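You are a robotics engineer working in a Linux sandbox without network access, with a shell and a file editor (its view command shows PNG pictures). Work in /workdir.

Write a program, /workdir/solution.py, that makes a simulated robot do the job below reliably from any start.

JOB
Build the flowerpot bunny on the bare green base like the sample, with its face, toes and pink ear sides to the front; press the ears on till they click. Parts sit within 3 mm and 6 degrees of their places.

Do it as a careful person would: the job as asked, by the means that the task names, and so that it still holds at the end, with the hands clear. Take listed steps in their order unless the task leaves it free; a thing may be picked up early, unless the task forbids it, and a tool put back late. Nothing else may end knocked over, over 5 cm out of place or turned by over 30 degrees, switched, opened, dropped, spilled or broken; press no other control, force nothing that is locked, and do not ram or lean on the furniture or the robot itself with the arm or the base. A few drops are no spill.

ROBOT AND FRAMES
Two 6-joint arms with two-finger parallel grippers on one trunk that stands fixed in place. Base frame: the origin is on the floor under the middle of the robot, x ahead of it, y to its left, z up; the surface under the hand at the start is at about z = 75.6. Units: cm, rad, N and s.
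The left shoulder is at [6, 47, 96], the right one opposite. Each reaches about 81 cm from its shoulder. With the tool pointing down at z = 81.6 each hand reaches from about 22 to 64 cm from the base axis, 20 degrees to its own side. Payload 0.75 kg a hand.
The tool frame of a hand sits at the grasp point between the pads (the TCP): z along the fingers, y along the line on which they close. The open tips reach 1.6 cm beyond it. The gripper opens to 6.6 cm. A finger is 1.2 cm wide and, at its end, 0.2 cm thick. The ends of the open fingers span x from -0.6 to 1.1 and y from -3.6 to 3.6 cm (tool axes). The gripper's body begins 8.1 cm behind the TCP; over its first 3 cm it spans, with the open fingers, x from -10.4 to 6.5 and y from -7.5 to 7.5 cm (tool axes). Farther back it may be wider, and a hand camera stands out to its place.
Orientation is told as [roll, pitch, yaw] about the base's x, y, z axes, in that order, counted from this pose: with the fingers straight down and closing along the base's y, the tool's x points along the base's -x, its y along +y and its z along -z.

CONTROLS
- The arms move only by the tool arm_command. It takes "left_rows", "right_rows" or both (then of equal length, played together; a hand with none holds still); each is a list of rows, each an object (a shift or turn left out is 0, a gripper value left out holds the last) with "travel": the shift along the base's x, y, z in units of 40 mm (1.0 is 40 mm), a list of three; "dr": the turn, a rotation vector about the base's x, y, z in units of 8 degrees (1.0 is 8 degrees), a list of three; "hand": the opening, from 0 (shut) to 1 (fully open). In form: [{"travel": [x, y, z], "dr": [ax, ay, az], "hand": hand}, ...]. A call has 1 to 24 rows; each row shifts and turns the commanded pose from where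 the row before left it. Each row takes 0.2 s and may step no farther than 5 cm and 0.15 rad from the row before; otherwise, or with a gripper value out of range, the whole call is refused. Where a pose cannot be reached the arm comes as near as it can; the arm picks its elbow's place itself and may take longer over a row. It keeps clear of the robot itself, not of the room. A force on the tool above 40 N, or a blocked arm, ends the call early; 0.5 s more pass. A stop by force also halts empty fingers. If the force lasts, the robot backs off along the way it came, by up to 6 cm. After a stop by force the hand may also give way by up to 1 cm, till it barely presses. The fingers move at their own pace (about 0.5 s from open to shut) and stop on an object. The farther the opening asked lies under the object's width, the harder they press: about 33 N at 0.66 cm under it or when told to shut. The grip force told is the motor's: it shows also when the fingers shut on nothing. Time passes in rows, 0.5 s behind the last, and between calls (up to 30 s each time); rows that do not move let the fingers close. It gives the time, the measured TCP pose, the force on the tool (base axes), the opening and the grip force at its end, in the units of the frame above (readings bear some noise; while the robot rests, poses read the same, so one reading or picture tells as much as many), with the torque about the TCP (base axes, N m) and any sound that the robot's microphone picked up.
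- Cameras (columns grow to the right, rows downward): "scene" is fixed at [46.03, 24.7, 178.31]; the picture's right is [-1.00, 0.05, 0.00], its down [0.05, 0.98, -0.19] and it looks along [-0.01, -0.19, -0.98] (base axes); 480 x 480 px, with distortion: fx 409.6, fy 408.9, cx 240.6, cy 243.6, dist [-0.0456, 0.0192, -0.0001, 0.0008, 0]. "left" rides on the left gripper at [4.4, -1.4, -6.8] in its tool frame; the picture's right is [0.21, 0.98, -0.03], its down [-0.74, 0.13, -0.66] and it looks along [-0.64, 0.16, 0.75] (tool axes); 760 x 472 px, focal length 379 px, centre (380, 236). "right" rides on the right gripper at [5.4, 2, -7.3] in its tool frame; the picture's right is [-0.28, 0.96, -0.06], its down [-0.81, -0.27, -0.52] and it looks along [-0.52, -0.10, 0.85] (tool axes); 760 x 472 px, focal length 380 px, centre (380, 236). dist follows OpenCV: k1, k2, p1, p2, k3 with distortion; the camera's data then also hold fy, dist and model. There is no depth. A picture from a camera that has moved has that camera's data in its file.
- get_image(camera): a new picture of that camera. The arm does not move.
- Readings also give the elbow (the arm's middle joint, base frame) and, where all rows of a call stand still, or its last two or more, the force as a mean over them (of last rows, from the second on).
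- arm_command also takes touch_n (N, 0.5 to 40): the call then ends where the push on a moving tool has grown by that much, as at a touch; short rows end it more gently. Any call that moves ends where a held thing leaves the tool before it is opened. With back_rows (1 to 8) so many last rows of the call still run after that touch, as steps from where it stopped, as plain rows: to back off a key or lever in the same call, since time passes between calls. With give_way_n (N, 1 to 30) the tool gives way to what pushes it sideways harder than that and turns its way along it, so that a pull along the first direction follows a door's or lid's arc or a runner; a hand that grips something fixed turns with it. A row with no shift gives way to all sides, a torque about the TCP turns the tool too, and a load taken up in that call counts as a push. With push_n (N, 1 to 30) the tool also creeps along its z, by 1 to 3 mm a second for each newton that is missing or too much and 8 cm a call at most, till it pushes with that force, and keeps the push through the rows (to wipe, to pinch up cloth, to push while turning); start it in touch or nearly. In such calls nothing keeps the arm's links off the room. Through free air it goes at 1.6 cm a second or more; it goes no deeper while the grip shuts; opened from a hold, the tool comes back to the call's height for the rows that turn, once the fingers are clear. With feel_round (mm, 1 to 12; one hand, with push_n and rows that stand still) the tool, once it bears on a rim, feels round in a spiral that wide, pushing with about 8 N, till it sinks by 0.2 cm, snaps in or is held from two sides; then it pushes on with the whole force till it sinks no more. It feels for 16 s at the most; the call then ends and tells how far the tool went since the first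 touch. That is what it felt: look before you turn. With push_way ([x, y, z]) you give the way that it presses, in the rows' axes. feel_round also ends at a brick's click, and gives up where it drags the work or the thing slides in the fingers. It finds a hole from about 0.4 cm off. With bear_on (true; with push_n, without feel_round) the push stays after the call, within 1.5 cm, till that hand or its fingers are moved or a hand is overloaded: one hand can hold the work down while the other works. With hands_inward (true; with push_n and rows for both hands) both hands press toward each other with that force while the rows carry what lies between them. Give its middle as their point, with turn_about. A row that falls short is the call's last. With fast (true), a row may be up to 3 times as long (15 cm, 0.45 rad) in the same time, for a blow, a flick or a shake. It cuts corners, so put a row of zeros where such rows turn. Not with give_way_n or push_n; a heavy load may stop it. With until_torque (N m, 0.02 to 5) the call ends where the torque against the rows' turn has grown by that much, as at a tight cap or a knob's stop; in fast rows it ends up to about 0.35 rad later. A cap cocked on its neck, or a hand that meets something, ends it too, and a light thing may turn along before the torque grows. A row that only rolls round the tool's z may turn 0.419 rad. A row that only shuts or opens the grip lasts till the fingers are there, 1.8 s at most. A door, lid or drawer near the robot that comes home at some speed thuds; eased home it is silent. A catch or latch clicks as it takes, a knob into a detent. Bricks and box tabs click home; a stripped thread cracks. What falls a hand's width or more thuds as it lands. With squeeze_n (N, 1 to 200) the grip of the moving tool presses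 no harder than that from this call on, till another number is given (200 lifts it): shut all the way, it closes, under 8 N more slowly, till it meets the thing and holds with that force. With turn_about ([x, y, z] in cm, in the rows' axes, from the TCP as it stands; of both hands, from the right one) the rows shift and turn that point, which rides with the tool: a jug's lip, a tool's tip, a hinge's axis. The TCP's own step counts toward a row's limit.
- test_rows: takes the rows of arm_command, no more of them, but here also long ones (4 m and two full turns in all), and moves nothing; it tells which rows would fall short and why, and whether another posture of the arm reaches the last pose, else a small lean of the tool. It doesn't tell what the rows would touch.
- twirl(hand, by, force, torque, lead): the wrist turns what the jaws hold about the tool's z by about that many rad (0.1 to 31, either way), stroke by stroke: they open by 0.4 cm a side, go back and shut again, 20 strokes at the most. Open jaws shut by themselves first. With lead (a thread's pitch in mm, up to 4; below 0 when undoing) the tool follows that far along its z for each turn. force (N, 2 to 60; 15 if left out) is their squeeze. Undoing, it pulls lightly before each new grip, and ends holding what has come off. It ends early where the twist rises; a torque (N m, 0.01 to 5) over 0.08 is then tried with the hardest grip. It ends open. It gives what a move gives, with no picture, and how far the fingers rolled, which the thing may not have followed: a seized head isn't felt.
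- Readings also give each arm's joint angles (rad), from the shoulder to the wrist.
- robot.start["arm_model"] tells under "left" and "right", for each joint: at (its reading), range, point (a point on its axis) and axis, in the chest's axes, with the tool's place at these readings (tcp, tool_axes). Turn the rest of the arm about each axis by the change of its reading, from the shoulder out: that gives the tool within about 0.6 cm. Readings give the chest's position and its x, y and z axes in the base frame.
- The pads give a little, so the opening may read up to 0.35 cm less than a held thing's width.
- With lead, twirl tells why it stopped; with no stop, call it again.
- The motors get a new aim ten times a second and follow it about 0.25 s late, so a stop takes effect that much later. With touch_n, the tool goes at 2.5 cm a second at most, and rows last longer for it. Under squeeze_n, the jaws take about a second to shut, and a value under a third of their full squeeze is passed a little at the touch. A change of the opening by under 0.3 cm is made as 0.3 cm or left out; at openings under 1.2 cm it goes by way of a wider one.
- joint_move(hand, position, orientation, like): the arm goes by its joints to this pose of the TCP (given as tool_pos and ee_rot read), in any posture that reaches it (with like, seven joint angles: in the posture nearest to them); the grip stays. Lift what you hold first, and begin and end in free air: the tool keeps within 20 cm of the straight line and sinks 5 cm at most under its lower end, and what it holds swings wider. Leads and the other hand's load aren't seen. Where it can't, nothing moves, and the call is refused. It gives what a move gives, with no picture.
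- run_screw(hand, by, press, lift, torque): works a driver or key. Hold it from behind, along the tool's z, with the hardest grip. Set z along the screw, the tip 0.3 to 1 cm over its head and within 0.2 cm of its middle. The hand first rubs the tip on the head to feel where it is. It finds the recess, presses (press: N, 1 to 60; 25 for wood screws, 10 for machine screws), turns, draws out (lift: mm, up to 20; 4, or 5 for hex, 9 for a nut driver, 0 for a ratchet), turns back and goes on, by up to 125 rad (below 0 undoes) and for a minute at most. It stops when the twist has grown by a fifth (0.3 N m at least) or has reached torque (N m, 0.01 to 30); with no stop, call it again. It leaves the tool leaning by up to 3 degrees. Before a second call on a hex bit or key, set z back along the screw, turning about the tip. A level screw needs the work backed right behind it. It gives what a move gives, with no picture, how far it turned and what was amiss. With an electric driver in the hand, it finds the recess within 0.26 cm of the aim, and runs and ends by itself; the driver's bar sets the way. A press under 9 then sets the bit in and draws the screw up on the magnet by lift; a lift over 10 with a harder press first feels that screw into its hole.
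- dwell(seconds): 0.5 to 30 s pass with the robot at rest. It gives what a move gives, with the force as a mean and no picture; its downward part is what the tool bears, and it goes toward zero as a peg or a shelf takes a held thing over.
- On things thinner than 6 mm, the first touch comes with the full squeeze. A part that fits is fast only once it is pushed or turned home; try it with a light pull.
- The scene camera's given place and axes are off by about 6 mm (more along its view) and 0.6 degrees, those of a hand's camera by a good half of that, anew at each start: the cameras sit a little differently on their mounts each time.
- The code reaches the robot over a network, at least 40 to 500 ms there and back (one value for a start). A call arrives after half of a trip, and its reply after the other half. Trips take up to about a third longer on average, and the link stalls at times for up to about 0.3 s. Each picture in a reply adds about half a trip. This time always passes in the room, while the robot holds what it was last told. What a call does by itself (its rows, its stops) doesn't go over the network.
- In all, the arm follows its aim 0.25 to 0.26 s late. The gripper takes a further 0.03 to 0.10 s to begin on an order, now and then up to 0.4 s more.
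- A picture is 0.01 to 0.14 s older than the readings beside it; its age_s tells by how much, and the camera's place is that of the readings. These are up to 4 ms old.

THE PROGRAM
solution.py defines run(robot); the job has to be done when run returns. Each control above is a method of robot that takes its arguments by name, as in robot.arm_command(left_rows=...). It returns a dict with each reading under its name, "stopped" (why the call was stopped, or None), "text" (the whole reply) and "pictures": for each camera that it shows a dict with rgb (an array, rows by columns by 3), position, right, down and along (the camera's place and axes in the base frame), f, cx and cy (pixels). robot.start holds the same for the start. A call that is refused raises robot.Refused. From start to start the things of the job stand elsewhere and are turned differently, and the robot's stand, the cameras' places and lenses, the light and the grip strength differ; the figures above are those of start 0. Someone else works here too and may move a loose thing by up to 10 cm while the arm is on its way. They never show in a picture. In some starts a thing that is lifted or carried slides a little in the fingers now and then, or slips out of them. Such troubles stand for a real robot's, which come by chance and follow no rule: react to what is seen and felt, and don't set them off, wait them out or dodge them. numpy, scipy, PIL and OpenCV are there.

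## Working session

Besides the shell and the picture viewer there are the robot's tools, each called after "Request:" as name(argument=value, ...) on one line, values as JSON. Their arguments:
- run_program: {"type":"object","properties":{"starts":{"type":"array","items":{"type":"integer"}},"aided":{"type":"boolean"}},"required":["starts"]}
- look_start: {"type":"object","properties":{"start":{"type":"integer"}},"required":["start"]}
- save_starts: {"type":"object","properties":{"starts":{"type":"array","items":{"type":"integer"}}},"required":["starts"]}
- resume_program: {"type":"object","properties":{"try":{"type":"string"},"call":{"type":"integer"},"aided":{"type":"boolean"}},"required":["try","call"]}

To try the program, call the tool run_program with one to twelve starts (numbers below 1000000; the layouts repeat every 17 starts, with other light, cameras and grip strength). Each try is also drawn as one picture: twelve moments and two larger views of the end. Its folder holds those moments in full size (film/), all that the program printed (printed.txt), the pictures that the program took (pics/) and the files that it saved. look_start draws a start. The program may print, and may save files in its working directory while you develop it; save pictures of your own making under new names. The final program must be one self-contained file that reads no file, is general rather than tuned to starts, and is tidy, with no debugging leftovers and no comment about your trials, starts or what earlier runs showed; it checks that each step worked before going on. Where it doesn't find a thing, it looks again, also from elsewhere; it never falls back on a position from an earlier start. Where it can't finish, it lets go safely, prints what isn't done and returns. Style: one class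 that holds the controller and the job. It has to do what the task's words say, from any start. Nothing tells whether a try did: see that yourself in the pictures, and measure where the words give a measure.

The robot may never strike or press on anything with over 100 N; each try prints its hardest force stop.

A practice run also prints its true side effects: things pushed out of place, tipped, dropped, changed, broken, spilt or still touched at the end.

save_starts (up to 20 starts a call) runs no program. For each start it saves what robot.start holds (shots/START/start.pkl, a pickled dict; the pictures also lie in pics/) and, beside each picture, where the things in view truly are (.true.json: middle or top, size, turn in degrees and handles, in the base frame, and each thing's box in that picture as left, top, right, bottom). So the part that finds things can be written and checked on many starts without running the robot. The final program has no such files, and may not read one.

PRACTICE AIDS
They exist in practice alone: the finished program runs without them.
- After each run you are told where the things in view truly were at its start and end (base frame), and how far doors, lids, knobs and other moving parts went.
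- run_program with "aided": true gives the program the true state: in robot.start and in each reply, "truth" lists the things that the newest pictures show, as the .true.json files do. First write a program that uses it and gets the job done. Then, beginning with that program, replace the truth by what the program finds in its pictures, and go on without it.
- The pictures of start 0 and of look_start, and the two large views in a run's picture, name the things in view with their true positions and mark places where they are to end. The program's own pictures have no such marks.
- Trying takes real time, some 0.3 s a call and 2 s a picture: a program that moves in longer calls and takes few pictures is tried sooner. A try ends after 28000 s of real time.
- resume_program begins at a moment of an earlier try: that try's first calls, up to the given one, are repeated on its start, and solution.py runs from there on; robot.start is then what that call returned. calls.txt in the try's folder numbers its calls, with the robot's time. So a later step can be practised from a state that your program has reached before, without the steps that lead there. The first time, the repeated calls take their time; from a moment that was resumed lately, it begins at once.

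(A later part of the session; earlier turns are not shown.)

Request:
run_program(starts=[200,201,202,203,204,205,206,207,208,209,210,211])

```text
start 200: the program ran to its end; ended at 1108 s after 698 calls; force stops 0; side effects: none; picture: runs/036_start200/film.png
truly, at the start (base frame, cm): green plaster base middle [54.8, 4.8, 81.7], turned -62.0 degrees; wooden bunny paw middle [44.3, 9.6, 77.5], turned 38.0 degrees; wooden bunny paw middle [48.4, 32.3, 77.5], turned -126.0 degrees; flowered clay pot middle [51.5, 24.4, 79.4], turned -104.0 degrees; blue pleated ruff middle [48.1, -22.3, 77.2], turned -47.0 degrees; wooden bunny head middle [44.8, 20.9, 79.2], turned -10.0 degrees; wooden carrot ornament middle [57.3, -10.2, 77.5], turned -163.0 degrees; wooden bunny ear middle [47.4, -4.6, 81.4], turned 93.0 degrees; wooden bunny ear middle [48.7, -10.3, 81.4], turned 6.0 degrees; drying peg holder middle [49.5, -8.2, 77.9], turned -74.0 degrees
truly, at the end (base frame, cm): green plaster base middle [55.3, 4.7, 81.7], turned -57.0 degrees; wooden bunny paw middle [53.2, 1.4, 79.1], turned -57.0 degrees; wooden bunny paw middle [51.4, 4.1, 79.1], turned -57.0 degrees; flowered clay pot middle [56.4, 5.4, 81.0], turned 22.0 degrees; blue pleated ruff middle [56.4, 5.4, 84.1], turned -107.0 degrees; wooden bunny head middle [56.4, 5.4, 87.0], turned -60.0 degrees; wooden carrot ornament middle [57.0, 0.5, 80.5], turned 168.0 degrees; wooden bunny ear middle [55.9, 6.3, 91.6], turned -59.0 degrees; wooden bunny ear middle [56.9, 4.4, 91.6], turned -58.0 degrees; sample flowerpot bunny middle [62.8, -23.2, 86.8], turned -85.0 degrees; drying peg holder middle [49.5, -8.2, 77.9], turned -74.0 degrees
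truly, parts that move: soap pump plunger slides from 0 (shut) to 12 (open) mm: -0 at the start, -0 to -0 on the way, -0 at the end; ink pad lid turns from 0 (shut) to 180 (open) degrees: 180 at the start, 180 to 180 on the way, 180 at the end
Setback: the ear faces the other way
Setback: the ear faces the other way
Setback: the ear faces the other way
Setback: the ear faces the other way
The bunny is built.

start 201: the program ran to its end; ended at 747 s after 501 calls; force stops 0; side effects: none; picture: runs/036_start201/film.png
truly, at the start (base frame, cm): green plaster base middle [46.6, -1.6, 79.8], turned -90.0 degrees; wooden bunny paw middle [35.0, -3.4, 75.8], turned -23.0 degrees; wooden bunny paw middle [48.7, 11.2, 75.8], turned -106.0 degrees; flowered clay pot middle [58.1, 11.1, 77.6], turned 179.0 degrees; blue pleated ruff middle [55.9, 24.4, 75.5], turned -106.0 degrees; wooden bunny head middle [39.8, 14.6, 77.4], turned -16.0 degrees; wooden carrot ornament middle [33.9, -21.8, 75.7], turned -168.0 degrees; wooden bunny ear middle [46.3, -16.9, 79.4], turned 122.0 degrees; wooden bunny ear middle [43.6, -22.1, 79.4], turned 26.0 degrees; drying peg holder middle [44.1, -20.5, 76.2], turned -131.0 degrees; sample flowerpot bunny middle [43.1, -34.2, 84.6], turned -96.0 degrees; ink pad middle [58.2, -24.1, 75.8], turned -75.0 degrees; wooden gift tag middle [58.1, -9.7, 75.2], turned 152.0 degrees; rubber stamp middle [53.5, -35.0, 76.4], turned -86.0 degrees; ink pad lid middle [64.9, -22.3, 75.3], turned to 180.0 degrees (shut 0.0, open 180.0)
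truly, at the end (base frame, cm): 
truly, parts that move: ink pad lid turns from 0 (shut) to 180 (open) degrees: 180 at the start, 180 to 180 on the way, 180 at the end; soap pump plunger slides from 0 (shut) to 12 (open) mm: -0 at the start, -0 to -0 on the way, -0 at the end
The bunny is built.

start 202: the program ran to its end; ended at 590 s after 308 calls; force stops 0; side effects: pb ear1 is still touched; picture: runs/036_start202/film.png
truly, at the start (base frame, cm): green plaster base middle [46.4, 3.4, 81.6], turned -72.0 degrees; wooden bunny paw middle [40.4, 37.7, 77.6], turned 29.0 degrees; wooden bunny paw middle [56.1, -1.5, 77.6], turned 156.0 degrees; flowered clay pot middle [53.3, 23.7, 79.4], turned 58.0 degrees; blue pleated ruff middle [47.6, 16.4, 77.3], turned 36.0 degrees; wooden bunny head middle [39.7, 24.5, 79.2], turned -164.0 degrees; wooden carrot ornament middle [56.5, -13.6, 77.5], turned 61.0 degrees; wooden bunny ear middle [43.2, -9.9, 81.3], turned 22.0 degrees; wooden bunny ear middle [42.4, -12.5, 81.3], turned -175.0 degrees; drying peg holder middle [42.4, -12.5, 78.0], turned -110.0 degrees; sample flowerpot bunny middle [55.1, -24.5, 86.6], turned -82.0 degrees; rubber stamp middle [64.9, -17.9, 78.2], turned -79.0 degrees; wooden gift tag middle [63.3, 3.0, 77.0], turned 12.0 degrees; ink pad middle [67.6, -7.2, 77.6], turned -109.0 degrees; soap pump middle [65.8, 17.9, 78.3], turned 99.0 degrees
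truly, at the end (base frame, cm): green plaster base middle [46.5, 3.4, 81.6], turned -70.0 degrees; wooden bunny paw middle [43.8, 0.7, 79.1], turned -70.0 degrees; wooden bunny paw middle [42.7, 3.6, 79.1], turned -70.0 degrees; flowered clay pot middle [47.7, 3.8, 81.0], turned 179.0 degrees; blue pleated ruff middle [47.7, 3.8, 84.0], turned 4.0 degrees; wooden bunny head middle [47.6, 3.8, 86.8], turned -70.0 degrees; wooden carrot ornament middle [56.5, -13.6, 77.5], turned 61.0 degrees; wooden bunny ear middle [43.2, -9.9, 81.3], turned 21.0 degrees; wooden bunny ear middle [36.9, -3.7, 85.0], turned -31.0 degrees; drying peg holder middle [42.3, -12.6, 78.0], turned -110.0 degrees; sample flowerpot bunny middle [55.1, -24.5, 86.6], turned -82.0 degrees; wooden gift tag middle [63.3, 3.0, 77.0], turned 12.0 degrees; ink pad middle [67.6, -7.2, 77.6], turned -109.0 degrees; rubber stamp middle [64.9, -17.9, 78.2], turned -79.0 degrees; ink pad lid middle [74.3, -9.5, 77.1], turned to 180.0 degrees (shut 0.0, open 180.0); soap pump middle [65.8, 17.9, 78.3], turned 99.0 degrees
truly, parts that move: soap pump plunger slides from 0 (shut) to 12 (open) mm: -0 at the start, -0 to -0 on the way, -0 at the end; ink pad lid turns from 0 (shut) to 180 (open) degrees: 180 at the start, 180 to 180 on the way, 180 at the end; top drawer unit drawer slides from 0 (shut) to 455 (open) mm: 0 at the start, 0 to 0 on the way, 0 at the end
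Setback: the right arm was held up: row 17 (row 17: the arm would meet the other arm; short by 1.4 cm and 0.017 rad)
Setback: the left arm was held up: row 1 (row 1: the arm would meet the other arm; short by 0.9 cm and 0.0 rad)
Setback: the left arm was held up: row 1 (row 1: the arm would meet the other arm; short by 3.5 cm and 0.052 rad)
Setback: the left arm was held up: row 1 (row 1: the arm would meet the other arm; short by 3.8 cm and 0.052 rad)
Setback: the left arm was held up: row 1 (row 1: the arm would meet the other arm; short by 3.5 cm and 0.052 rad)
Setback: the left arm was held up: row 1 (row 1: the arm would meet the other arm; short by 3.6 cm and 0.052 rad)
Setback: the left arm was held up: row 1 (row 1: the arm would meet the other arm; short by 3.5 cm and 0.052 rad)
Setback: the left arm was held up: row 1 (row 1: the arm would meet the other arm; short by 3.6 cm and 0.052 rad)
Setback: the left arm was held up: row 1 (row 1: the arm would meet the other arm; short by 3.8 cm and 0.052 rad)
Setback: the left arm was held up: row 1 (row 1: the arm would meet the other arm; short by 3.5 cm and 0.052 rad)
Setback: the left arm was held up: row 1 (row 1: the arm would meet the other arm; short by 3.5 cm and 0.052 rad)
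Setback: the left arm was held up: row 1 (row 1: the arm would meet the other arm; short by 3.7 cm and 0.052 rad)
Setback: the left arm was held up: row 1 (row 1: the arm would meet the other arm; short by 3.7 cm and 0.052 rad)
Setback: the left arm was held up: row 1 (row 1: the arm would meet the other arm; short by 3.6 cm and 0.052 rad)
Setback: the left arm was held up: row 1 (row 1: the arm would meet the other arm; short by 3.5 cm and 0.052 rad)
Setback: the left arm was held up: row 1 (row 1: the arm would meet the other arm; short by 3.6 cm and 0.052 rad)
Setback: the left arm was held up: row 1 (row 1: the arm would meet the other arm; short by 3.6 cm and 0.052 rad)
Setback: the left arm was held up: row 1 (row 1: the arm would meet the other arm; short by 3.4 cm and 0.052 rad)
Setback: the left arm was held up: row 1 (row 1: the arm would meet the other arm; short by 3.5 cm and 0.052 rad)
Not done: the ear is not in its seat; the ear is not in its seat; the carrot is not in its seat

start 203: the program ran to its end; ended at 1028 s after 591 calls; force stops 1, the hardest at 40 N; side effects: none; picture: runs/036_start203/film.png
truly, at the start (base frame, cm): green plaster base middle [46.2, 12.0, 81.3], turned -86.0 degrees; wooden bunny paw middle [32.2, 8.9, 77.4], turned -126.0 degrees; wooden bunny paw middle [32.1, 4.2, 77.4], turned -118.0 degrees; flowered clay pot middle [36.9, 37.3, 79.2], turned -13.0 degrees; blue pleated ruff middle [44.0, -8.7, 77.1], turned 85.0 degrees; wooden bunny head middle [46.0, 24.3, 79.0], turned 180.0 degrees; wooden carrot ornament middle [46.2, 1.0, 77.4], turned 49.0 degrees; wooden bunny ear middle [35.9, -0.5, 81.0], turned -88.0 degrees; wooden bunny ear middle [35.8, -4.3, 81.0], turned 54.0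 degrees; sample flowerpot bunny middle [39.7, -21.1, 86.1], turned -96.0 degrees; drying peg holder middle [34.5, -4.0, 77.8], turned -109.0 degrees; rubber stamp middle [52.0, -14.1, 79.1], turned -61.0 degrees; wooden gift tag middle [55.9, 4.2, 76.9], turned -15.0 degrees; ink pad middle [60.8, -6.7, 77.6], turned -132.0 degrees; wooden plaque middle [62.2, -23.8, 77.1], turned -112.0 degrees; soap pump middle [64.9, 16.8, 78.2], turned 86.0 degrees
truly, at the end (base frame, cm): green plaster base middle [46.4, 11.9, 81.3], turned -87.0 degrees; wooden bunny paw middle [43.1, 10.2, 78.9], turned -87.0 degrees; wooden bunny paw middle [43.0, 13.3, 78.9], turned -87.0 degrees; flowered clay pot middle [47.6, 11.9, 80.7], turned -130.0 degrees; blue pleated ruff middle [47.6, 12.0, 83.6], turned -27.0 degrees; wooden bunny head middle [47.6, 12.0, 86.3], turned -88.0 degrees; wooden carrot ornament middle [45.8, 7.7, 80.2], turned 77.0 degrees; wooden bunny ear middle [47.6, 11.0, 90.6], turned -90.0 degrees; wooden bunny ear middle [47.6, 13.0, 90.6], turned -87.0 degrees; sample flowerpot bunny middle [39.7, -21.1, 86.1], turned -96.0 degrees; soap pump plunger middle [77.7, -21.9, 94.8], slid to -0.0 (shut 0.0, open 1.2); wooden plaque middle [62.2, -23.8, 77.1], turned -112.0 degrees; rubber stamp middle [52.0, -14.1, 79.1], turned -61.0 degrees; soap pump middle [78.5, -22.2, 85.6], turned -111.0 degrees
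truly, parts that move: ink pad lid turns from 0 (shut) to 180 (open) degrees: 180 at the start, 180 to 180 on the way, 180 at the end; soap pump plunger slides from 0 (shut) to 12 (open) mm: -0 at the start, -0 to -0 on the way, -0 at the end; top drawer unit drawer slides from 0 (shut) to 455 (open) mm: 0 at the start, 0 to 0 on the way, 0 at the end
Setback: the head is not where it was
The bunny is built.

start 204: the program ran to its end; ended at 781 s after 429 calls; force stops 0; side effects: none; picture: runs/036_start204/film.png
truly, at the start (base frame, cm): green plaster base middle [48.6, 1.1, 80.1], turned -101.0 degrees; wooden bunny paw middle [42.0, 29.0, 76.3], turned 95.0 degrees; wooden bunny paw middle [31.8, -24.7, 76.3], turned -180.0 degrees; flowered clay pot middle [36.8, -0.1, 78.0], turned -89.0 degrees; blue pleated ruff middle [54.7, 17.4, 76.0], turned 77.0 degrees; wooden bunny head middle [43.1, 19.7, 77.8], turned -172.0 degrees; wooden carrot ornament middle [47.2, -11.0, 76.2], turned 110.0 degrees; wooden bunny ear middle [39.2, -6.8, 79.8], turned -100.0 degrees; wooden bunny ear middle [37.0, -10.1, 79.8], turned 121.0 degrees; sample flowerpot bunny middle [44.6, -31.5, 84.9], turned -89.0 degrees; drying peg holder middle [38.1, -10.7, 76.6], turned -92.0 degrees; rubber stamp middle [54.5, -27.9, 76.9], turned -90.0 degrees; wooden gift tag middle [60.6, -7.3, 75.7], turned -2.0 degrees; ink pad middle [61.9, -17.4, 76.4], turned -120.0 degrees; soap pump middle [66.7, 6.5, 77.1], turned 85.0 degrees
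truly, at the end (base frame, cm): green plaster base middle [48.9, 1.1, 80.1], turned -102.0 degrees; wooden bunny paw middle [45.3, 0.3, 77.8], turned -103.0 degrees; wooden bunny paw middle [46.0, 3.2, 77.8], turned -102.0 degrees; flowered clay pot middle [50.1, 0.8, 79.5], turned 3.0 degrees; blue pleated ruff middle [50.1, 0.8, 82.4], turned 22.0 degrees; wooden bunny head middle [50.1, 0.9, 85.1], turned -101.0 degrees; wooden carrot ornament middle [47.3, -2.8, 79.1], turned 93.0 degrees; wooden bunny ear middle [50.3, 1.8, 89.4], turned -102.0 degrees; wooden bunny ear middle [49.9, -0.1, 89.4], turned -103.0 degrees; sample flowerpot bunny middle [44.6, -31.5, 84.9], turned -89.0 degrees; rubber stamp middle [54.5, -27.9, 76.9], turned -90.0 degrees; soap pump plunger middle [78.7, -32.5, 93.6], slid to -0.0 (shut 0.0, open 1.2); wooden plaque middle [65.8, -34.6, 75.9], turned -79.0 degrees; soap pump middle [79.6, -32.8, 84.5], turned -112.0 degrees; ink pad middle [61.9, -17.4, 76.4], turned -120.0 degrees; measuring cup middle [73.0, -30.1, 77.8], turned -97.0 degrees
truly, parts that move: soap pump plunger slides from 0 (shut) to 12 (open) mm: -0 at the start, -0 to -0 on the way, -0 at the end; ink pad lid turns from 0 (shut) to 180 (open) degrees: 180 at the start, 180 to 180 on the way, 180 at the end
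The bunny is built.

start 205: the program ran to its end; ended at 702 s after 466 calls; force stops 0; side effects: none; picture: runs/036_start205/film.png
truly, at the start (base frame, cm): green plaster base middle [54.4, 1.7, 79.9], turned -99.0 degrees; wooden bunny paw middle [45.8, 11.7, 75.9], turned -82.0 degrees; wooden bunny paw middle [50.7, 20.5, 75.9], turned 127.0 degrees; flowered clay pot middle [63.2, 12.1, 77.7], turned -63.0 degrees; blue pleated ruff middle [59.2, 27.8, 75.6], turned -30.0 degrees; wooden bunny head middle [40.8, -1.6, 77.5], turned -141.0 degrees; wooden carrot ornament middle [58.9, -11.7, 75.8], turned 86.0 degrees; wooden bunny ear middle [50.0, -9.1, 79.6], turned 29.0 degrees; wooden bunny ear middle [48.7, -13.7, 79.6], turned -169.0 degrees; drying peg holder middle [49.6, -14.2, 76.3], turned -105.0 degrees; sample flowerpot bunny middle [52.7, -32.1, 84.8], turned -91.0 degrees; rubber stamp middle [63.9, -29.0, 77.5], turned -89.0 degrees; ink pad middle [68.2, -18.0, 76.0], turned -96.0 degrees; wooden gift tag middle [69.6, -7.6, 75.3], turned -1.0 degrees
truly, at the end (base frame, cm): green plaster base middle [54.7, 1.7, 79.9], turned -100.0 degrees; wooden bunny paw middle [51.0, 0.7, 77.4], turned -100.0 degrees; wooden bunny paw middle [51.5, 3.9, 77.4], turned -100.0 degrees; flowered clay pot middle [55.9, 1.4, 79.2], turned -72.0 degrees; blue pleated ruff middle [55.9, 1.5, 82.2], turned 23.0 degrees; wooden bunny head middle [55.8, 1.5, 85.0], turned -100.0 degrees; wooden carrot ornament middle [53.1, -2.4, 78.7], turned -175.0 degrees; wooden bunny ear middle [56.0, 2.5, 89.4], turned -103.0 degrees; wooden bunny ear middle [55.7, 0.5, 89.4], turned -100.0 degrees; sample flowerpot bunny middle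 [52.7, -32.1, 84.8], turned -91.0 degrees; rubber stamp middle [63.9, -29.0, 77.5], turned -89.0 degrees; drying peg holder middle [49.6, -14.2, 76.3], turned -105.0 degrees
truly, parts that move: soap pump plunger slides from 0 (shut) to 12 (open) mm: -0 at the start, -0 to -0 on the way, -0 at the end; ink pad lid turns from 0 (shut) to 180 (open) degrees: 180 at the start, 180 to 180 on the way, 180 at the end
The bunny is built.

start 206: the program ran to its end; ended at 770 s after 441 calls; force stops 0; side effects: none; picture: runs/036_start206/film.png
truly, at the start (base frame, cm): green plaster base middle [47.4, 1.7, 81.1], turned -108.0 degrees; wooden bunny paw middle [45.3, 14.2, 77.2], turned -131.0 degrees; wooden bunny paw middle [33.2, -6.7, 77.2], turned 171.0 degrees; flowered clay pot middle [44.9, 22.4, 79.0], turned 62.0 degrees; blue pleated ruff middle [37.8, 10.3, 76.9], turned -15.0 degrees; wooden bunny head middle [54.9, 17.2, 78.8], turned 139.0 degrees; wooden carrot ornament middle [47.4, -9.8, 77.1], turned 172.0 degrees; wooden bunny ear middle [41.9, -8.7, 80.8], turned -3.0 degrees; wooden bunny ear middle [38.8, -14.4, 80.8], turned 91.0 degrees; sample flowerpot bunny middle [42.4, -28.6, 86.0], turned -103.0 degrees; drying peg holder middle [39.4, -13.1, 77.6], turned -113.0 degrees; rubber stamp middle [53.2, -27.5, 77.8], turned -92.0 degrees; ink pad middle [54.1, -13.1, 77.3], turned -103.0 degrees
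truly, at the end (base frame, cm): green plaster base middle [41.6, 0.5, 81.1], turned -96.0 degrees; wooden bunny paw middle [38.3, 2.4, 78.7], turned -97.0 degrees; wooden bunny paw middle [38.0, -0.7, 78.7], turned -96.0 degrees; flowered clay pot middle [42.7, 0.3, 80.5], turned -66.0 degrees; blue pleated ruff middle [42.7, 0.3, 83.5], turned 101.0 degrees; wooden bunny head middle [42.7, 0.4, 86.2], turned -96.0 degrees; wooden carrot ornament middle [40.4, -3.6, 80.0], turned -172.0 degrees; wooden bunny ear middle [42.8, 1.4, 90.6], turned -94.0 degrees; wooden bunny ear middle [42.6, -0.6, 90.6], turned -97.0 degrees; sample flowerpot bunny middle [42.4, -28.6, 86.0], turned -103.0 degrees; rubber stamp middle [53.2, -27.5, 77.8], turned -92.0 degrees; wooden plaque middle [63.4, -31.5, 76.8], turned -140.0 degrees; soap pump plunger middle [79.6, -30.6, 94.5], slid to -0.0 (shut 0.0, open 1.2); soap pump middle [80.4, -30.9, 85.3], turned -113.0 degrees; drying peg holder middle [39.3, -13.1, 77.6], turned -112.0 degrees; ink pad middle [54.1, -13.1, 77.3], turned -103.0 degrees
truly, parts that move: soap pump plunger slides from 0 (shut) to 12 (open) mm: -0 at the start, -0 to -0 on the way, -0 at the end; ink pad lid turns from 0 (shut) to 180 (open) degrees: 180 at the start, 180 to 180 on the way, 180 at the end
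Setback: the base is not where it was
The bunny is built.

start 207: the program ran to its end; ended at 904 s after 506 calls; force stops 0; side effects: none; picture: runs/036_start207/film.png
truly, at the start (base frame, cm): green plaster base middle [46.1, -5.3, 81.4], turned -79.0 degrees; wooden bunny paw middle [41.8, -16.6, 77.3], turned 36.0 degrees; wooden bunny paw middle [58.1, 21.1, 77.3], turned -42.0 degrees; flowered clay pot middle [42.7, 13.3, 79.2], turned -62.0 degrees; blue pleated ruff middle [45.9, 23.8, 77.1], turned -148.0 degrees; wooden bunny head middle [52.7, 4.6, 79.0], turned -47.0 degrees; wooden carrot ornament middle [49.8, -17.0, 77.3], turned -88.0 degrees; wooden bunny ear middle [35.0, -8.6, 81.1], turned 45.0 degrees; wooden bunny ear middle [35.0, -16.9, 81.1], turned -64.0 degrees; drying peg holder middle [35.1, -14.3, 77.8], turned -97.0 degrees; sample flowerpot bunny middle [45.8, -36.5, 86.4], turned -94.0 degrees; wooden gift tag middle [60.8, -11.8, 76.8], turned -2.0 degrees; ink pad middle [60.4, -21.9, 77.4], turned -85.0 degrees; rubber stamp middle [56.3, -33.3, 77.8], turned -93.0 degrees; ink pad lid middle [67.6, -21.2, 76.9], turned to 180.0 degrees (shut 0.0, open 180.0); small paintbrush middle [69.2, -9.2, 77.0], turned -3.0 degrees
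truly, at the end (base frame, cm): green plaster base middle [46.8, -5.1, 81.4], turned -82.0 degrees; wooden bunny paw middle [43.5, -7.1, 78.9], turned -82.0 degrees; wooden bunny paw middle [43.1, -3.9, 78.9], turned -82.0 degrees; flowered clay pot middle [48.0, -4.9, 80.8], turned -137.0 degrees; blue pleated ruff middle [48.0, -4.9, 83.8], turned -56.0 degrees; wooden bunny head middle [48.0, -4.9, 86.6], turned -81.0 degrees; wooden carrot ornament middle [46.6, -9.5, 80.3], turned 158.0 degrees; wooden bunny ear middle [47.8, -3.9, 91.1], turned -82.0 degrees; wooden bunny ear middle [48.1, -6.0, 91.1], turned -82.0 degrees; sample flowerpot bunny middle [45.8, -36.5, 86.4], turned -94.0 degrees; rubber stamp middle [56.3, -33.3, 77.8], turned -93.0 degrees; soap pump plunger middle [79.1, -37.0, 94.7], slid to -0.0 (shut 0.0, open 1.2); wooden plaque middle [65.0, -40.0, 77.0], turned -94.0 degrees; ink pad middle [60.4, -21.9, 77.4], turned -85.0 degrees; soap pump middle [79.9, -37.3, 85.5], turned -112.0 degrees; measuring cup middle [73.3, -34.6, 78.8], turned -97.0 degrees
truly, parts that move: ink pad lid turns from 0 (shut) to 180 (open) degrees: 180 at the start, 180 to 180 on the way, 180 at the end; soap pump plunger slides from 0 (shut) to 12 (open) mm: -0 at the start, -0 to -0 on the way, -0 at the end
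The bunny is built.

start 208: the program ran to its end; ended at 795 s after 502 calls; force stops 0; side effects: none; picture: runs/036_start208/film.png
truly, at the start (base frame, cm): green plaster base middle [51.6, -9.1, 80.3], turned -125.0 degrees; wooden bunny paw middle [44.9, -2.5, 76.4], turned -32.0 degrees; wooden bunny paw middle [42.6, -11.3, 76.4], turned -180.0 degrees; flowered clay pot middle [58.0, -1.2, 78.1], turned -100.0 degrees; blue pleated ruff middle [63.3, 12.4, 76.1], turned -166.0 degrees; wooden bunny head middle [46.8, 15.6, 77.9], turned 129.0 degrees; wooden carrot ornament middle [49.3, -32.2, 76.3], turned 123.0 degrees; wooden bunny ear middle [45.1, -20.3, 80.0], turned 106.0 degrees; wooden bunny ear middle [46.5, -25.5, 80.0], turned 99.0 degrees; sample flowerpot bunny middle [48.5, -41.2, 85.1], turned -103.0 degrees; drying peg holder middle [47.6, -24.8, 76.7], turned -75.0 degrees; rubber stamp middle [60.3, -41.8, 77.0], turned -109.0 degrees; ink pad middle [64.0, -27.4, 76.5], turned -99.0 degrees
truly, at the end (base frame, cm): green plaster base middle [51.8, -9.1, 80.3], turned -125.0 degrees; wooden bunny paw middle [48.1, -8.4, 77.9], turned -125.0 degrees; wooden bunny paw middle [49.9, -5.9, 77.9], turned -125.0 degrees; flowered clay pot middle [52.7, -9.7, 79.7], turned 133.0 degrees; blue pleated ruff middle [52.7, -9.8, 82.6], turned 150.0 degrees; wooden bunny head middle [52.7, -9.8, 85.3], turned -126.0 degrees; wooden carrot ornament middle [48.7, -12.2, 79.2], turned 85.0 degrees; wooden bunny ear middle [52.1, -10.6, 89.7], turned -126.0 degrees; wooden bunny ear middle [53.3, -9.0, 89.7], turned -126.0 degrees; sample flowerpot bunny middle [48.5, -41.2, 85.1], turned -103.0 degrees; drying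 peg holder middle [47.6, -24.8, 76.7], turned -75.0 degrees; rubber stamp middle [60.3, -41.8, 77.0], turned -109.0 degrees; ink pad middle [64.0, -27.4, 76.5], turned -99.0 degrees; soap pump plunger middle [83.3, -42.9, 93.7], slid to -0.0 (shut 0.0, open 1.2); wooden plaque middle [69.1, -45.4, 76.0], turned -96.0 degrees; ink pad lid middle [71.8, -28.6, 76.0], turned to 180.0 degrees (shut 0.0, open 180.0)
truly, parts that move: soap pump plunger slides from 0 (shut) to 12 (open) mm: -0 at the start, -0 to -0 on the way, -0 at the end; ink pad lid turns from 0 (shut) to 180 (open) degrees: 180 at the start, 180 to 180 on the way, 180 at the end; top drawer unit drawer slides from 0 (shut) to 455 (open) mm: 0 at the start, 0 to 0 on the way, 0 at the end
The bunny is built.

start 209: the program ran to its end; ended at 900 s after 641 calls; force stops 0; side effects: none; picture: runs/036_start209/film.png
truly, at the start (base frame, cm): green plaster base middle [54.1, -4.7, 79.8], turned -100.0 degrees; wooden bunny paw middle [37.8, -22.0, 75.9], turned -48.0 degrees; wooden bunny paw middle [57.4, -20.6, 75.9], turned -113.0 degrees; flowered clay pot middle [62.8, 9.1, 77.7], turned -5.0 degrees; blue pleated ruff middle [49.1, 7.3, 75.7], turned 52.0 degrees; wooden bunny head middle [60.8, 15.8, 77.5], turned -66.0 degrees; wooden carrot ornament middle [39.4, -7.4, 75.9], turned -103.0 degrees; wooden bunny ear middle [42.6, -14.6, 79.5], turned -30.0 degrees; wooden bunny ear middle [43.8, -21.6, 79.5], turned 52.0 degrees; drying peg holder middle [43.8, -19.9, 76.3], turned -87.0 degrees; sample flowerpot bunny middle [53.0, -37.0, 84.5], turned -110.0 degrees; rubber stamp middle [63.3, -33.5, 76.6], turned -95.0 degrees; ink pad middle [65.7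, -23.3, 76.1], turned -99.0 degrees
truly, at the end (base frame, cm): green plaster base middle [54.8, -5.0, 79.8], turned -94.0 degrees; wooden bunny paw middle [51.5, -3.3, 77.4], turned -94.0 degrees; wooden bunny paw middle [51.3, -6.2, 77.4], turned -94.0 degrees; flowered clay pot middle [55.9, -5.0, 79.2], turned 67.0 degrees; blue pleated ruff middle [55.9, -5.1, 82.0], turned 64.0 degrees; wooden bunny head middle [55.9, -5.1, 84.7], turned -95.0 degrees; wooden carrot ornament middle [53.7, -9.0, 78.7], turned 160.0 degrees; wooden bunny ear middle [55.8, -6.1, 89.0], turned -96.0 degrees; wooden bunny ear middle [56.0, -4.1, 89.0], turned -94.0 degrees; sample flowerpot bunny middle [53.0, -37.0, 84.5], turned -110.0 degrees; rubber stamp middle [63.3, -33.5, 76.6], turned -95.0 degrees; drying peg holder middle [43.8, -19.9, 76.3], turned -87.0 degrees; wooden plaque middle [70.6, -41.3, 75.6], turned -96.0 degrees; ink pad middle [65.7, -23.3, 76.1], turned -99.0 degrees; soap pump plunger middle [84.8, -38.9, 93.3], slid to -0.0 (shut 0.0, open 1.2)
truly, parts that move: soap pump plunger slides from 0 (shut) to 12 (open) mm: -0 at the start, -0 to -0 on the way, -0 at the end; ink pad lid turns from 0 (shut) to 180 (open) degrees: 180 at the start, 180 to 180 on the way, 180 at the end
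The bunny is built.

start 210: the program ran to its end; ended at 720 s after 445 calls; force stops 0; side effects: none; picture: runs/036_start210/film.png
truly, at the start (base frame, cm): green plaster base middle [44.7, -12.1, 79.9], turned 11.0 degrees; wooden bunny paw middle [40.0, -23.9, 75.8], turned -103.0 degrees; wooden bunny paw middle [54.9, 9.6, 75.8], turned 155.0 degrees; flowered clay pot middle [39.2, 5.7, 77.7], turned 62.0 degrees; blue pleated ruff middle [47.8, 10.9, 75.5], turned 179.0 degrees; wooden bunny head middle [47.3, 3.5, 77.5], turned -126.0 degrees; wooden carrot ornament middle [47.5, -25.4, 75.8], turned 11.0 degrees; wooden bunny ear middle [33.2, -20.1, 79.6], turned -17.0 degrees; wooden bunny ear middle [34.2, -25.3, 79.6], turned -101.0 degrees; drying peg holder middle [34.4, -24.2, 76.2], turned -92.0 degrees; sample flowerpot bunny middle [41.3, -44.2, 85.0], turned -97.0 degrees; wooden gift tag middle [56.6, -16.4, 75.2], turned 18.0 degrees; ink pad middle [55.9, -31.6, 75.9], turned -102.0 degrees
truly, at the end (base frame, cm): green plaster base middle [45.0, -11.9, 79.9], turned 8.0 degrees; wooden bunny paw middle [47.1, -15.2, 77.4], turned 8.0 degrees; wooden bunny paw middle [43.9, -15.7, 77.4], turned 8.0 degrees; flowered clay pot middle [44.8, -10.8, 79.3], turned -16.0 degrees; blue pleated ruff middle [44.8, -10.7, 82.4], turned -125.0 degrees; wooden bunny head middle [44.7, -10.7, 85.2], turned 7.0 degrees; wooden carrot ornament middle [49.5, -12.0, 78.8], turned -156.0 degrees; wooden bunny ear middle [45.8, -10.6, 89.8], turned 8.0 degrees; wooden bunny ear middle [43.7, -10.8, 89.8], turned 8.0 degrees; sample flowerpot bunny middle [41.3, -44.2, 85.0], turned -97.0 degrees; rubber stamp middle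 [52.2, -42.6, 76.4], turned -108.0 degrees; soap pump plunger middle [74.3, -48.0, 93.1], slid to -0.0 (shut 0.0, open 1.2); ink pad middle [55.9, -31.6, 75.9], turned -102.0 degrees; soap pump middle [75.2, -48.4, 84.0], turned -117.0 degrees; wooden plaque middle [60.0, -49.8, 75.5], turned -99.0 degrees; drying peg holder middle [34.4, -24.2, 76.2], turned -92.0 degrees
truly, parts that move: soap pump plunger slides from 0 (shut) to 12 (open) mm: -0 at the start, -0 to -0 on the way, -0 at the end; ink pad lid turns from 0 (shut) to 180 (open) degrees: 180 at the start, 180 to 180 on the way, 180 at the end
The bunny is built.

start 211: the program ran to its end; ended at 736 s after 462 calls; force stops 0; side effects: none; picture: runs/036_start211/film.png
truly, at the start (base frame, cm): green plaster base middle [53.9, -12.9, 79.9], turned -103.0 degrees; wooden bunny paw middle [40.4, -25.0, 75.9], turned -171.0 degrees; wooden bunny paw middle [43.3, 8.9, 75.9], turned 149.0 degrees; flowered clay pot middle [44.6, -0.1, 77.7], turned -125.0 degrees; blue pleated ruff middle [49.6, 11.3, 75.6], turned 96.0 degrees; wooden bunny head middle [60.7, -4.9, 77.6], turned -70.0 degrees; wooden carrot ornament middle [43.4, -17.9, 75.9], turned 166.0 degrees; wooden bunny ear middle [45.8, -27.7, 79.6], turned -177.0 degrees; wooden bunny ear middle [47.1, -31.0, 79.6], turned -45.0 degrees; drying peg holder middle [45.9, -30.5, 76.3], turned -92.0 degrees; sample flowerpot bunny middle [48.2, -47.6, 84.9], turned -99.0 degrees; ink pad middle [60.2, -32.9, 76.1], turned -120.0 degrees
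truly, at the end (base frame, cm): green plaster base middle [54.0, -12.9, 79.9], turned -106.0 degrees; wooden bunny paw middle [50.3, -13.5, 77.5], turned -106.0 degrees; wooden bunny paw middle [51.1, -10.5, 77.5], turned -106.0 degrees; flowered clay pot middle [55.2, -13.2, 79.3], turned -152.0 degrees; blue pleated ruff middle [55.2, -13.2, 82.3], turned 12.0 degrees; wooden bunny head middle [55.2, -13.2, 85.1], turned -104.0 degrees; wooden carrot ornament middle [52.2, -16.8, 78.8], turned 180.0 degrees; wooden bunny ear middle [55.4, -12.3, 89.5], turned -106.0 degrees; wooden bunny ear middle [54.9, -14.2, 89.5], turned -105.0 degrees; sample flowerpot bunny middle [48.2, -47.6, 84.9], turned -99.0 degrees; drying peg holder middle [45.9, -30.5, 76.3], turned -92.0 degrees; rubber stamp middle [59.5, -47.2, 76.6], turned -63.0 degrees; ink pad middle [60.2, -32.9, 76.1], turned -120.0 degrees; ink pad lid middle [66.9, -36.8, 75.5], turned to 180.0 degrees (shut 0.0, open 180.0); wooden gift tag middle [67.1, -23.9, 75.4], turned -2.0 degrees; wooden plaque middle [69.3, -51.1, 75.6], turned -97.0 degrees
truly, parts that move: ink pad lid turns from 0 (shut) to 180 (open) degrees: 180 at the start, 180 to 180 on the way, 180 at the end; soap pump plunger slides from 0 (shut) to 12 (open) mm: -0 at the start, -0 to -0 on the way, -0 at the end; top drawer unit drawer slides from 0 (shut) to 455 (open) mm: 0 at the start, 0 to 0 on the way, 0 at the end
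The bunny is built.
```

View /workdir/runs/036_start202/film.png

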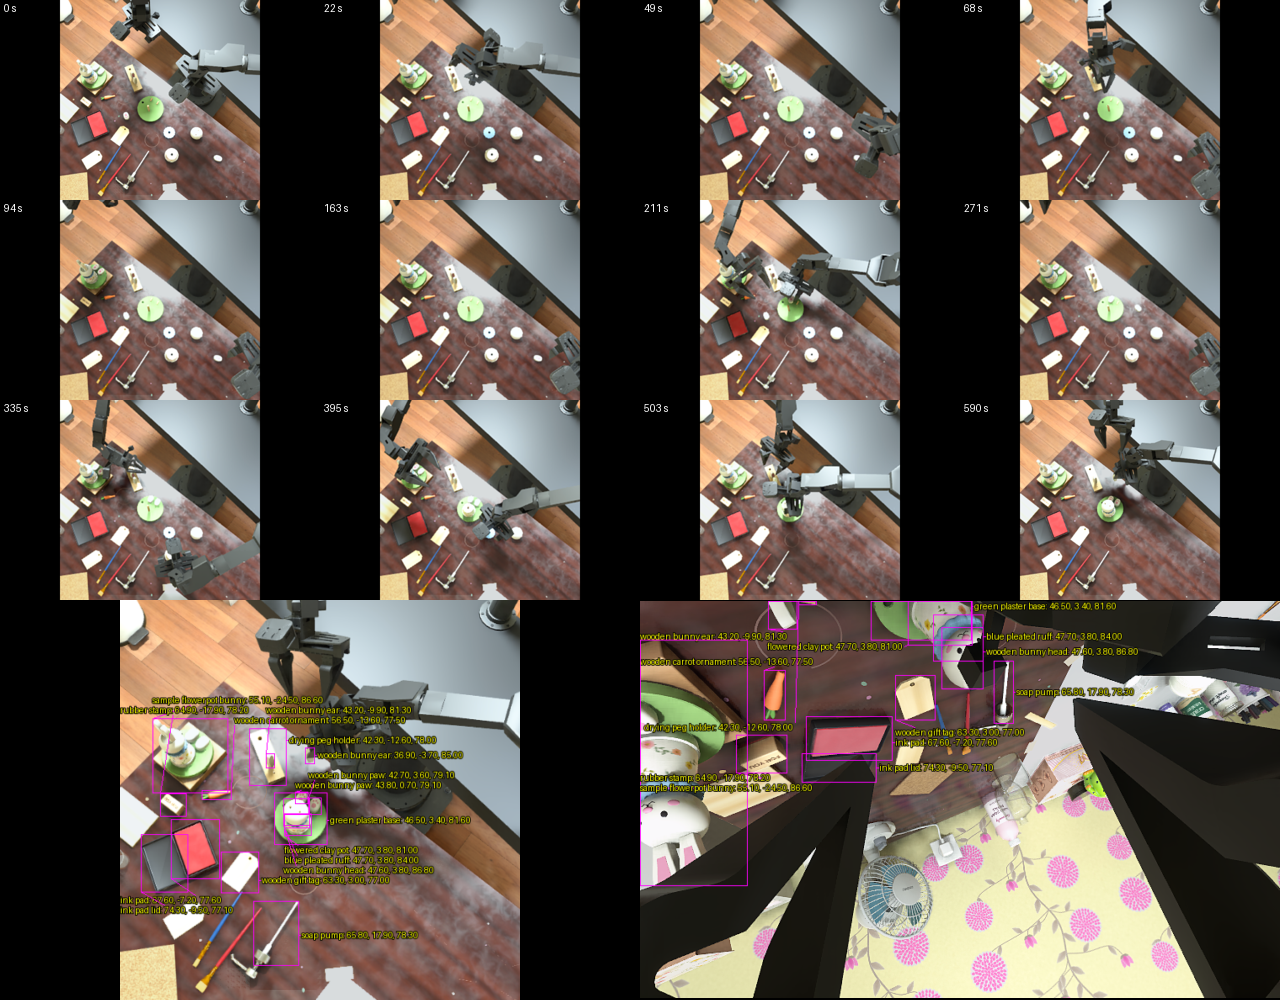

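```bash
cd /workdir && ls runs/036_start202 runs/036_start202/film; ls runs/036_start202/pics | tail -12; tail -50 runs/036_start202/calls.txt | cut -c1-260; cat src/p_planning.py
```

```text
runs/036_start202:
calls.txt
film
film.png
pics
printed.txt
solution.py

runs/036_start202/film:
00_0s.png
01_22s.png
02_49s.png
03_68s.png
04_94s.png
05_163s.png
06_211s.png
07_271s.png
08_335s.png
09_395s.png
10_503s.png
11_590s.png
303_right.json
303_right.png
307_right.json
307_right.png
314_right.json
314_right.png
318_left.json
318_left.png
323_left.json
323_left.png
329_left.json
329_left.png
259 508.6 s arm_command
260 508.9 s get_image
261 510.6 s arm_command
262 511.6 s arm_command
263 513.0 s arm_command
264 514.6 s arm_command
265 514.8 s get_image
266 519.9 s arm_command
267 525.6 s arm_command
268 529.1 s arm_command
269 529.3 s get_image
270 531.1 s arm_command
271 532.6 s arm_command
272 534.0 s arm_command
273 535.7 s arm_command
274 537.1 s arm_command
275 537.3 s get_image
276 547.6 s arm_command
277 553.3 s arm_command
278 554.8 s arm_command
279 555.0 s get_image
280 558.0 s arm_command
281 559.4 s arm_command
282 560.4 s arm_command
283 560.6 s get_image
284 562.4 s arm_command
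285 563.3 s arm_command
286 564.3 s arm_command
287 565.7 s arm_command
288 567.4 s arm_command
289 567.7 s get_image
290 572.2 s arm_command
291 573.2 s arm_command
292 574.1 s arm_command
293 575.1 s arm_command
294 576.1 s arm_command
295 577.1 s arm_command
296 578.1 s arm_command
297 579.1 s arm_command
298 580.0 s arm_command
299 581.0 s arm_command
300 582.0 s arm_command
301 583.0 s arm_command
302 584.0 s arm_command
303 585.0 s arm_command
304 585.9 s arm_command
305 586.9 s arm_command
306 587.9 s arm_command
307 588.9 s arm_command
308 589.9 s arm_command

    # ------------------------------------------------------------ planning

    def other(self, arm):
        return self.arms[arm is self.arms[0]]

    def cramp(self, poses, balls, ignored):
        """The cost of balls that ride on each of some poses coming close to the table or to the things on it."""
        centres = carry(poses, balls[:, :3])
        gaps = np.minimum(centres[..., 2] - self.table, (centres[..., ::2] - TRUNK).max(-1))
        wary = self.missing("ear") and not (ignored and ignored.kind == "ear")
        for thing in self.things:
            if thing.hand is None and thing is not ignored:
                shape = SHAPES["room for ears" if thing.kind == "holder" and wary else thing.kind]
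                local = carry(inverse(thing.pose), centres) / self.scale
                near = (np.maximum(shape.points.min(0) - local, local - shape.points.max(0)).max(-1)
                        < balls[:, 3] + balls[:, 4])
                gaps[near] = np.minimum(gaps[near], self.scale * depth_outside(shape, local[near]))
        risky = np.maximum(self.table + CLUTTER - centres[..., 2], centres[..., 0] - AREA[1][0]) + balls[:, 3]
        return crowding(gaps - balls[:, 3], balls[:, 4]) + 0.15 * (risky * (balls[:, 4] >= 1.5)).max(-1, initial=0)

    def clash(self, arm, q, other_q):
        """The cost of an arm's postures coming close to the other arm, or its forearm to the things."""
        def spine(owner, angles):
            elbow, tool = links(owner, angles)
            return np.concatenate([carry(tool, HAND_SPINE), carry(elbow, np.outer([8, 16, 24], Z))], -2)
        gaps = norm(spine(arm, q)[..., None, :] - spine(self.other(arm), other_q)).min(-1)
        return crowding(gaps - 9, 4.0) + self.cramp(links(arm, q)[0], FOREARM_BALLS, None)

    def grip_cost(self, arm, tools, widths, thing, final=False):
        """The cost of holding a thing across some widths at some tool poses, which may be final, and of letting go."""
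        upright, slant = -tools[..., 2, 2], abs(tools[..., 2, 1])
        play = np.where(final, 0.5, 1.0)
        cost = 0.6 * (1 - upright) + 3 * slant + LAST_RESORT * (slant > 0.2)
        cost = np.where((upright > 0.1) & (slant < 0.28), cost, np.inf)
        able = np.isfinite(cost)
        cost[able] += strain(joints_for(arm, tools[able]))
        for width, extra in grid(np.unique(widths), np.unique(play)):
            able = np.isfinite(cost) & (widths == width) & (play == extra)
            cost[able] += self.cramp(tools[able], hand_balls(arm, width + extra, *[width] * int(width < THIN)), thing)
            cost[able] += self.cramp(links(arm, joints_for(arm, tools[able]))[0], FOREARM_BALLS, thing)
            cost[able] += 0.3 * strain(joints_for(arm, shift(5 * Z) @ tools[able]))
        return cost

    def seat_poses(self, seat):
        """The poses that a thing may have in its seat."""
        kind = SEATS[seat][0]
        return self.seat_pose(seat) @ about(Z, np.radians(range(0, 360, 15 if kind in ROUND_KINDS else 360)))

    def stopovers(self, thing, anyhow):
        """Poses on bare spots where a thing can be put down: in its usual way, or also on a side or tilted as it is."""
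        room = self.room_at(np.c_[self.bare[:, :2], np.full(len(self.bare), self.table + 0.7)], thing)
        remote, spots = norm(self.bare[:, :2] - HUB), []
        merit = np.minimum(room, 6) + 0.1 * self.bare[:, 2] - 0.4 * remote
        for index in np.argsort(self.random.uniform(0, thing.failures, len(merit)) - merit):
            apart = all(norm(self.bare[index, :2] - spot) > 3.5 + 0.2 * remote[index] for spot in spots)
            if room[index] > 4 and len(spots) < 12 and apart:
                spots.append(self.bare[index, :2])
        rests, up = RESTS[thing.kind][:1], self.place_of(thing)[2, :3]
        axis, tilt = unit(np.cross(up + 1e-6 * Y, Z)), np.arctan2(norm(up[:2]), up[2])
        if anyhow and thing.kind == "head":
            rests += [norm(RESTS["head"][1]) * axis, tilt * axis]
        elif anyhow:
            rests += RESTS[thing.kind][1:3] + [tilt * axis] * (thing.hand is None)
        rests = [resting(thing.kind, rest, self.scale) for rest in rests]
        places = shift(np.c_[np.reshape(spots, (-1, 2)), np.full(len(spots), self.table)])
        return (places[:, None, None] @ about(Z, np.radians(range(0, 360, 15)))[:, None] @ rests).reshape(-1, 4, 4)

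    def plan(self, thing, seat):
        """The cheapest first grip on a thing's way to its seat, and what remains to pay from each later pose."""
        grips, widths, drawbacks = grips_for(thing.kind, self.scale)
        drawbacks = drawbacks + self.random.uniform(0, 0.3 * thing.failures, len(grips))
        goals = self.seat_poses(seat)
        toppled = self.place_of(thing)[2, :3] @ turn(RESTS[thing.kind][0])[2, :3] < 0.9
        poses = np.vstack([goals, self.stopovers(thing, toppled or thing.hand)])
        final = (np.arange(len(poses)) < len(goals))[:, None]
        batches = 1 + len(poses) * len(grips) // 2000
        costs = np.hstack([[self.grip_cost(arm, poses[some, None] @ grips, widths, thing, final[some])
                            for arm in self.arms] for some in np.array_split(range(len(poses)), batches)])
        costs = (costs + drawbacks) * np.where(final, 2, 1)
        left = np.where(final[:, 0], 0, np.inf)
        for _ in range(4):
            onward = (costs + left[:, None]).min(1, keepdims=True)
            left = np.minimum(left, (costs + onward).min((0, 2)) + REGRIP)
        tools, detours = approaches(thing.kind, self.place_of(thing), grips)
        total = [self.grip_cost(arm, tools, widths, thing) for arm in self.arms] + onward + drawbacks + detours
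        side, tweak, grip = np.unravel_index(total.argmin(), total.shape)
        return Record(thing=thing, arm=self.arms[side], tool=tools[tweak, grip], grip=grips[grip], width=widths[grip],
                      cost=total.min(), poses=poses, left=left)

    def viewpoint(self, arm, marks, other_q, front, gap=2.5):
        """Joint angles from which a camera sees some marks (point, thing) well, and from another side than its mate.

        The other arm will take the postures other_q. The longer the vector front, the more a look along it is liked.
        """
        count, target = 3000, np.mean([point for point, _ in marks], 0)
        swing, dip, roll, distance, right, down = self.random.uniform(
            [-np.pi, 0.3, -np.pi, 14, -0.45, -0.3], [np.pi, 1.12, np.pi, 34, 0.45, 0.15], (count, 6)).T
        cameras = (shift(target) @ about(Z, swing) @ about(Y, np.pi - dip) @ shift(-np.outer(distance, Z))
                   @ about(Z, roll) @ turn(np.c_[down, -right, 0 * down]))
        tools = cameras @ inverse(nudge(arm.bracket, arm.error[6:12]))
        q = joints_for(arm, tools)
        mate = self.other(arm)
        other_camera = tool_at(mate, other_q[0]) @ mate.bracket
        sights = np.broadcast_arrays(cameras[:, :3, 3] - target, other_camera[:3, 3] - target)
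        known = sum((np.eye(3) - unit(s)[:, None] * unit(s)[..., None]) / np.maximum(norm(s), 15)[:, None, None] ** 2
                    for s in sights) + np.diag([1e-5, 1e-5, 1.5e-3])
        cost = np.sqrt(np.linalg.inv(known).trace(axis1=1, axis2=2)) / 15 + 0.2 * strain(q) + 0.05 * norm(q - arm.q)
        cost -= np.maximum(unit(sights[0]) @ front, -0.7 * unit(sights[0]) @ front)
        best = np.argsort(cost)[:250]
        cost = cost[best] + self.cramp(tools[best], self.travel_balls(arm, gap), None)
        cost += np.max([self.clash(arm, q[best], angles) for angles in other_q], 0)
        rival, stage = arm_blockers(mate, other_q[0], mate.width), Record(tools={mate.name: tool_at(mate, other_q[0])})
        least, choice = 50, None
        for price, index in sorted(zip(cost, best)):
            if price < least:
                for point, owner in marks:
                    blockers = [(*self.solid(t, stage), 0.1) for t in self.things if t is not owner]
                    blockers += rival + arm_blockers(arm, q[index], arm.width)[:2]
                    price += 3 * hidden(cameras[index, :3, 3], point + CLOUD, blockers).mean() / len(marks)
                least, choice = min((least, choice), (price, index), key=lambda pair: pair[0])
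        if choice is None:
            return None
        print('  viewpoint %.2f dist %.0f dip %.0f front %.2f' % (least, distance[choice], np.degrees(dip[choice]), unit(sights[0][choice]) @ unit(front)))  # DEV
        return q[choice]

    def travel_balls(self, arm, gap, width=None):
        """The balls of a hand and of what it holds, each wishing for a wide gap."""
        balls = hand_balls(arm, width or arm.width)
        if arm.load:
            points = np.vstack([0 * X] + [thinned(hull.points) for hull in SHAPES[arm.load.kind].hulls])
            balls = np.vstack([balls, np.c_[carry(arm.load.pose, points * self.scale), np.zeros((len(points), 2))]])
        return np.c_[balls[:, :4], np.full(len(balls), gap)]

    def above(self, arm, tool, least, width=None):
        """A tool pose raised, by some least height, till the hand and its load are in the open."""
        heights = least + np.arange(0, 10, 0.5)
        tools = shift(np.outer(heights, Z)) @ tool
        cost = self.cramp(tools, self.travel_balls(arm, 1.6, width), None) + 0.05 * heights
        return tools[np.argmin(cost + np.minimum(0.1 * strain(joints_for(arm, tools)), 1e3))]

    def route(self, arm, goal):
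        """The cheapest of some ways through joint space, as its cost and its corners."""
        lift, balls = np.array([0, -1, 0.3, 0, 0.3, 0]), self.travel_balls(arm, 2.5)
        ways = [[]] + [[arm.q + h * lift, goal + h * lift] for h in (0.08, 0.16, 0.26, 0.38, 0.5)]
        detour = (arm.q + goal + REST) / 3 + 0.3 * lift
        ways += [[arm.q + h * lift, detour + self.random.normal(0, 0.2, 6), goal + h * lift]
                 for h in np.linspace(0, 0.4, 12)]
        priced = []
        for way in ways:
            corners = np.array([arm.q, *way, goal])
            q = np.vstack([arm.q] + [joint_steps(arm, a, b, 1.5) for a, b in zip(corners, corners[1:])])
            tight = self.cramp(tool_at(arm, q), balls, None) + self.clash(arm, q, self.other(arm).q)
            escaping = np.logical_and.accumulate(np.diff(tight) < 0)
            tight = np.where(escaping, np.minimum(tight[1:], 2), tight[1:])
            priced.append((0.04 * len(q) + tight.sum() + 100 * np.isinf(strain(corners[2:-2])).sum(), corners))
            if tight.sum() < 0.2:
                break
        return min(priced, key=lambda pair: pair[0])

    def travel(self, arm, goal):
        """Takes an arm to some joint angles, clear of all that is known; the other arm makes way if it must."""
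        cost, corners = self.route(arm, goal)
        if cost > 30 and norm(self.other(arm).q - REST) > 0.2 and goal is not REST:
            self.travel(self.other(arm), REST)
            cost, corners = self.route(arm, goal)
        print('  travel', arm.name, 'cost %.1f' % cost, len(corners), goal.round(2))  # DEV
        if cost > 100:
            raise Setback(f"the {arm.name} arm has no free way")
        self.follow(arm, [*np.vstack([joint_steps(arm, a, b, 2.5) for a, b in zip(corners, corners[1:])]), goal])
        self.land(arm)
```

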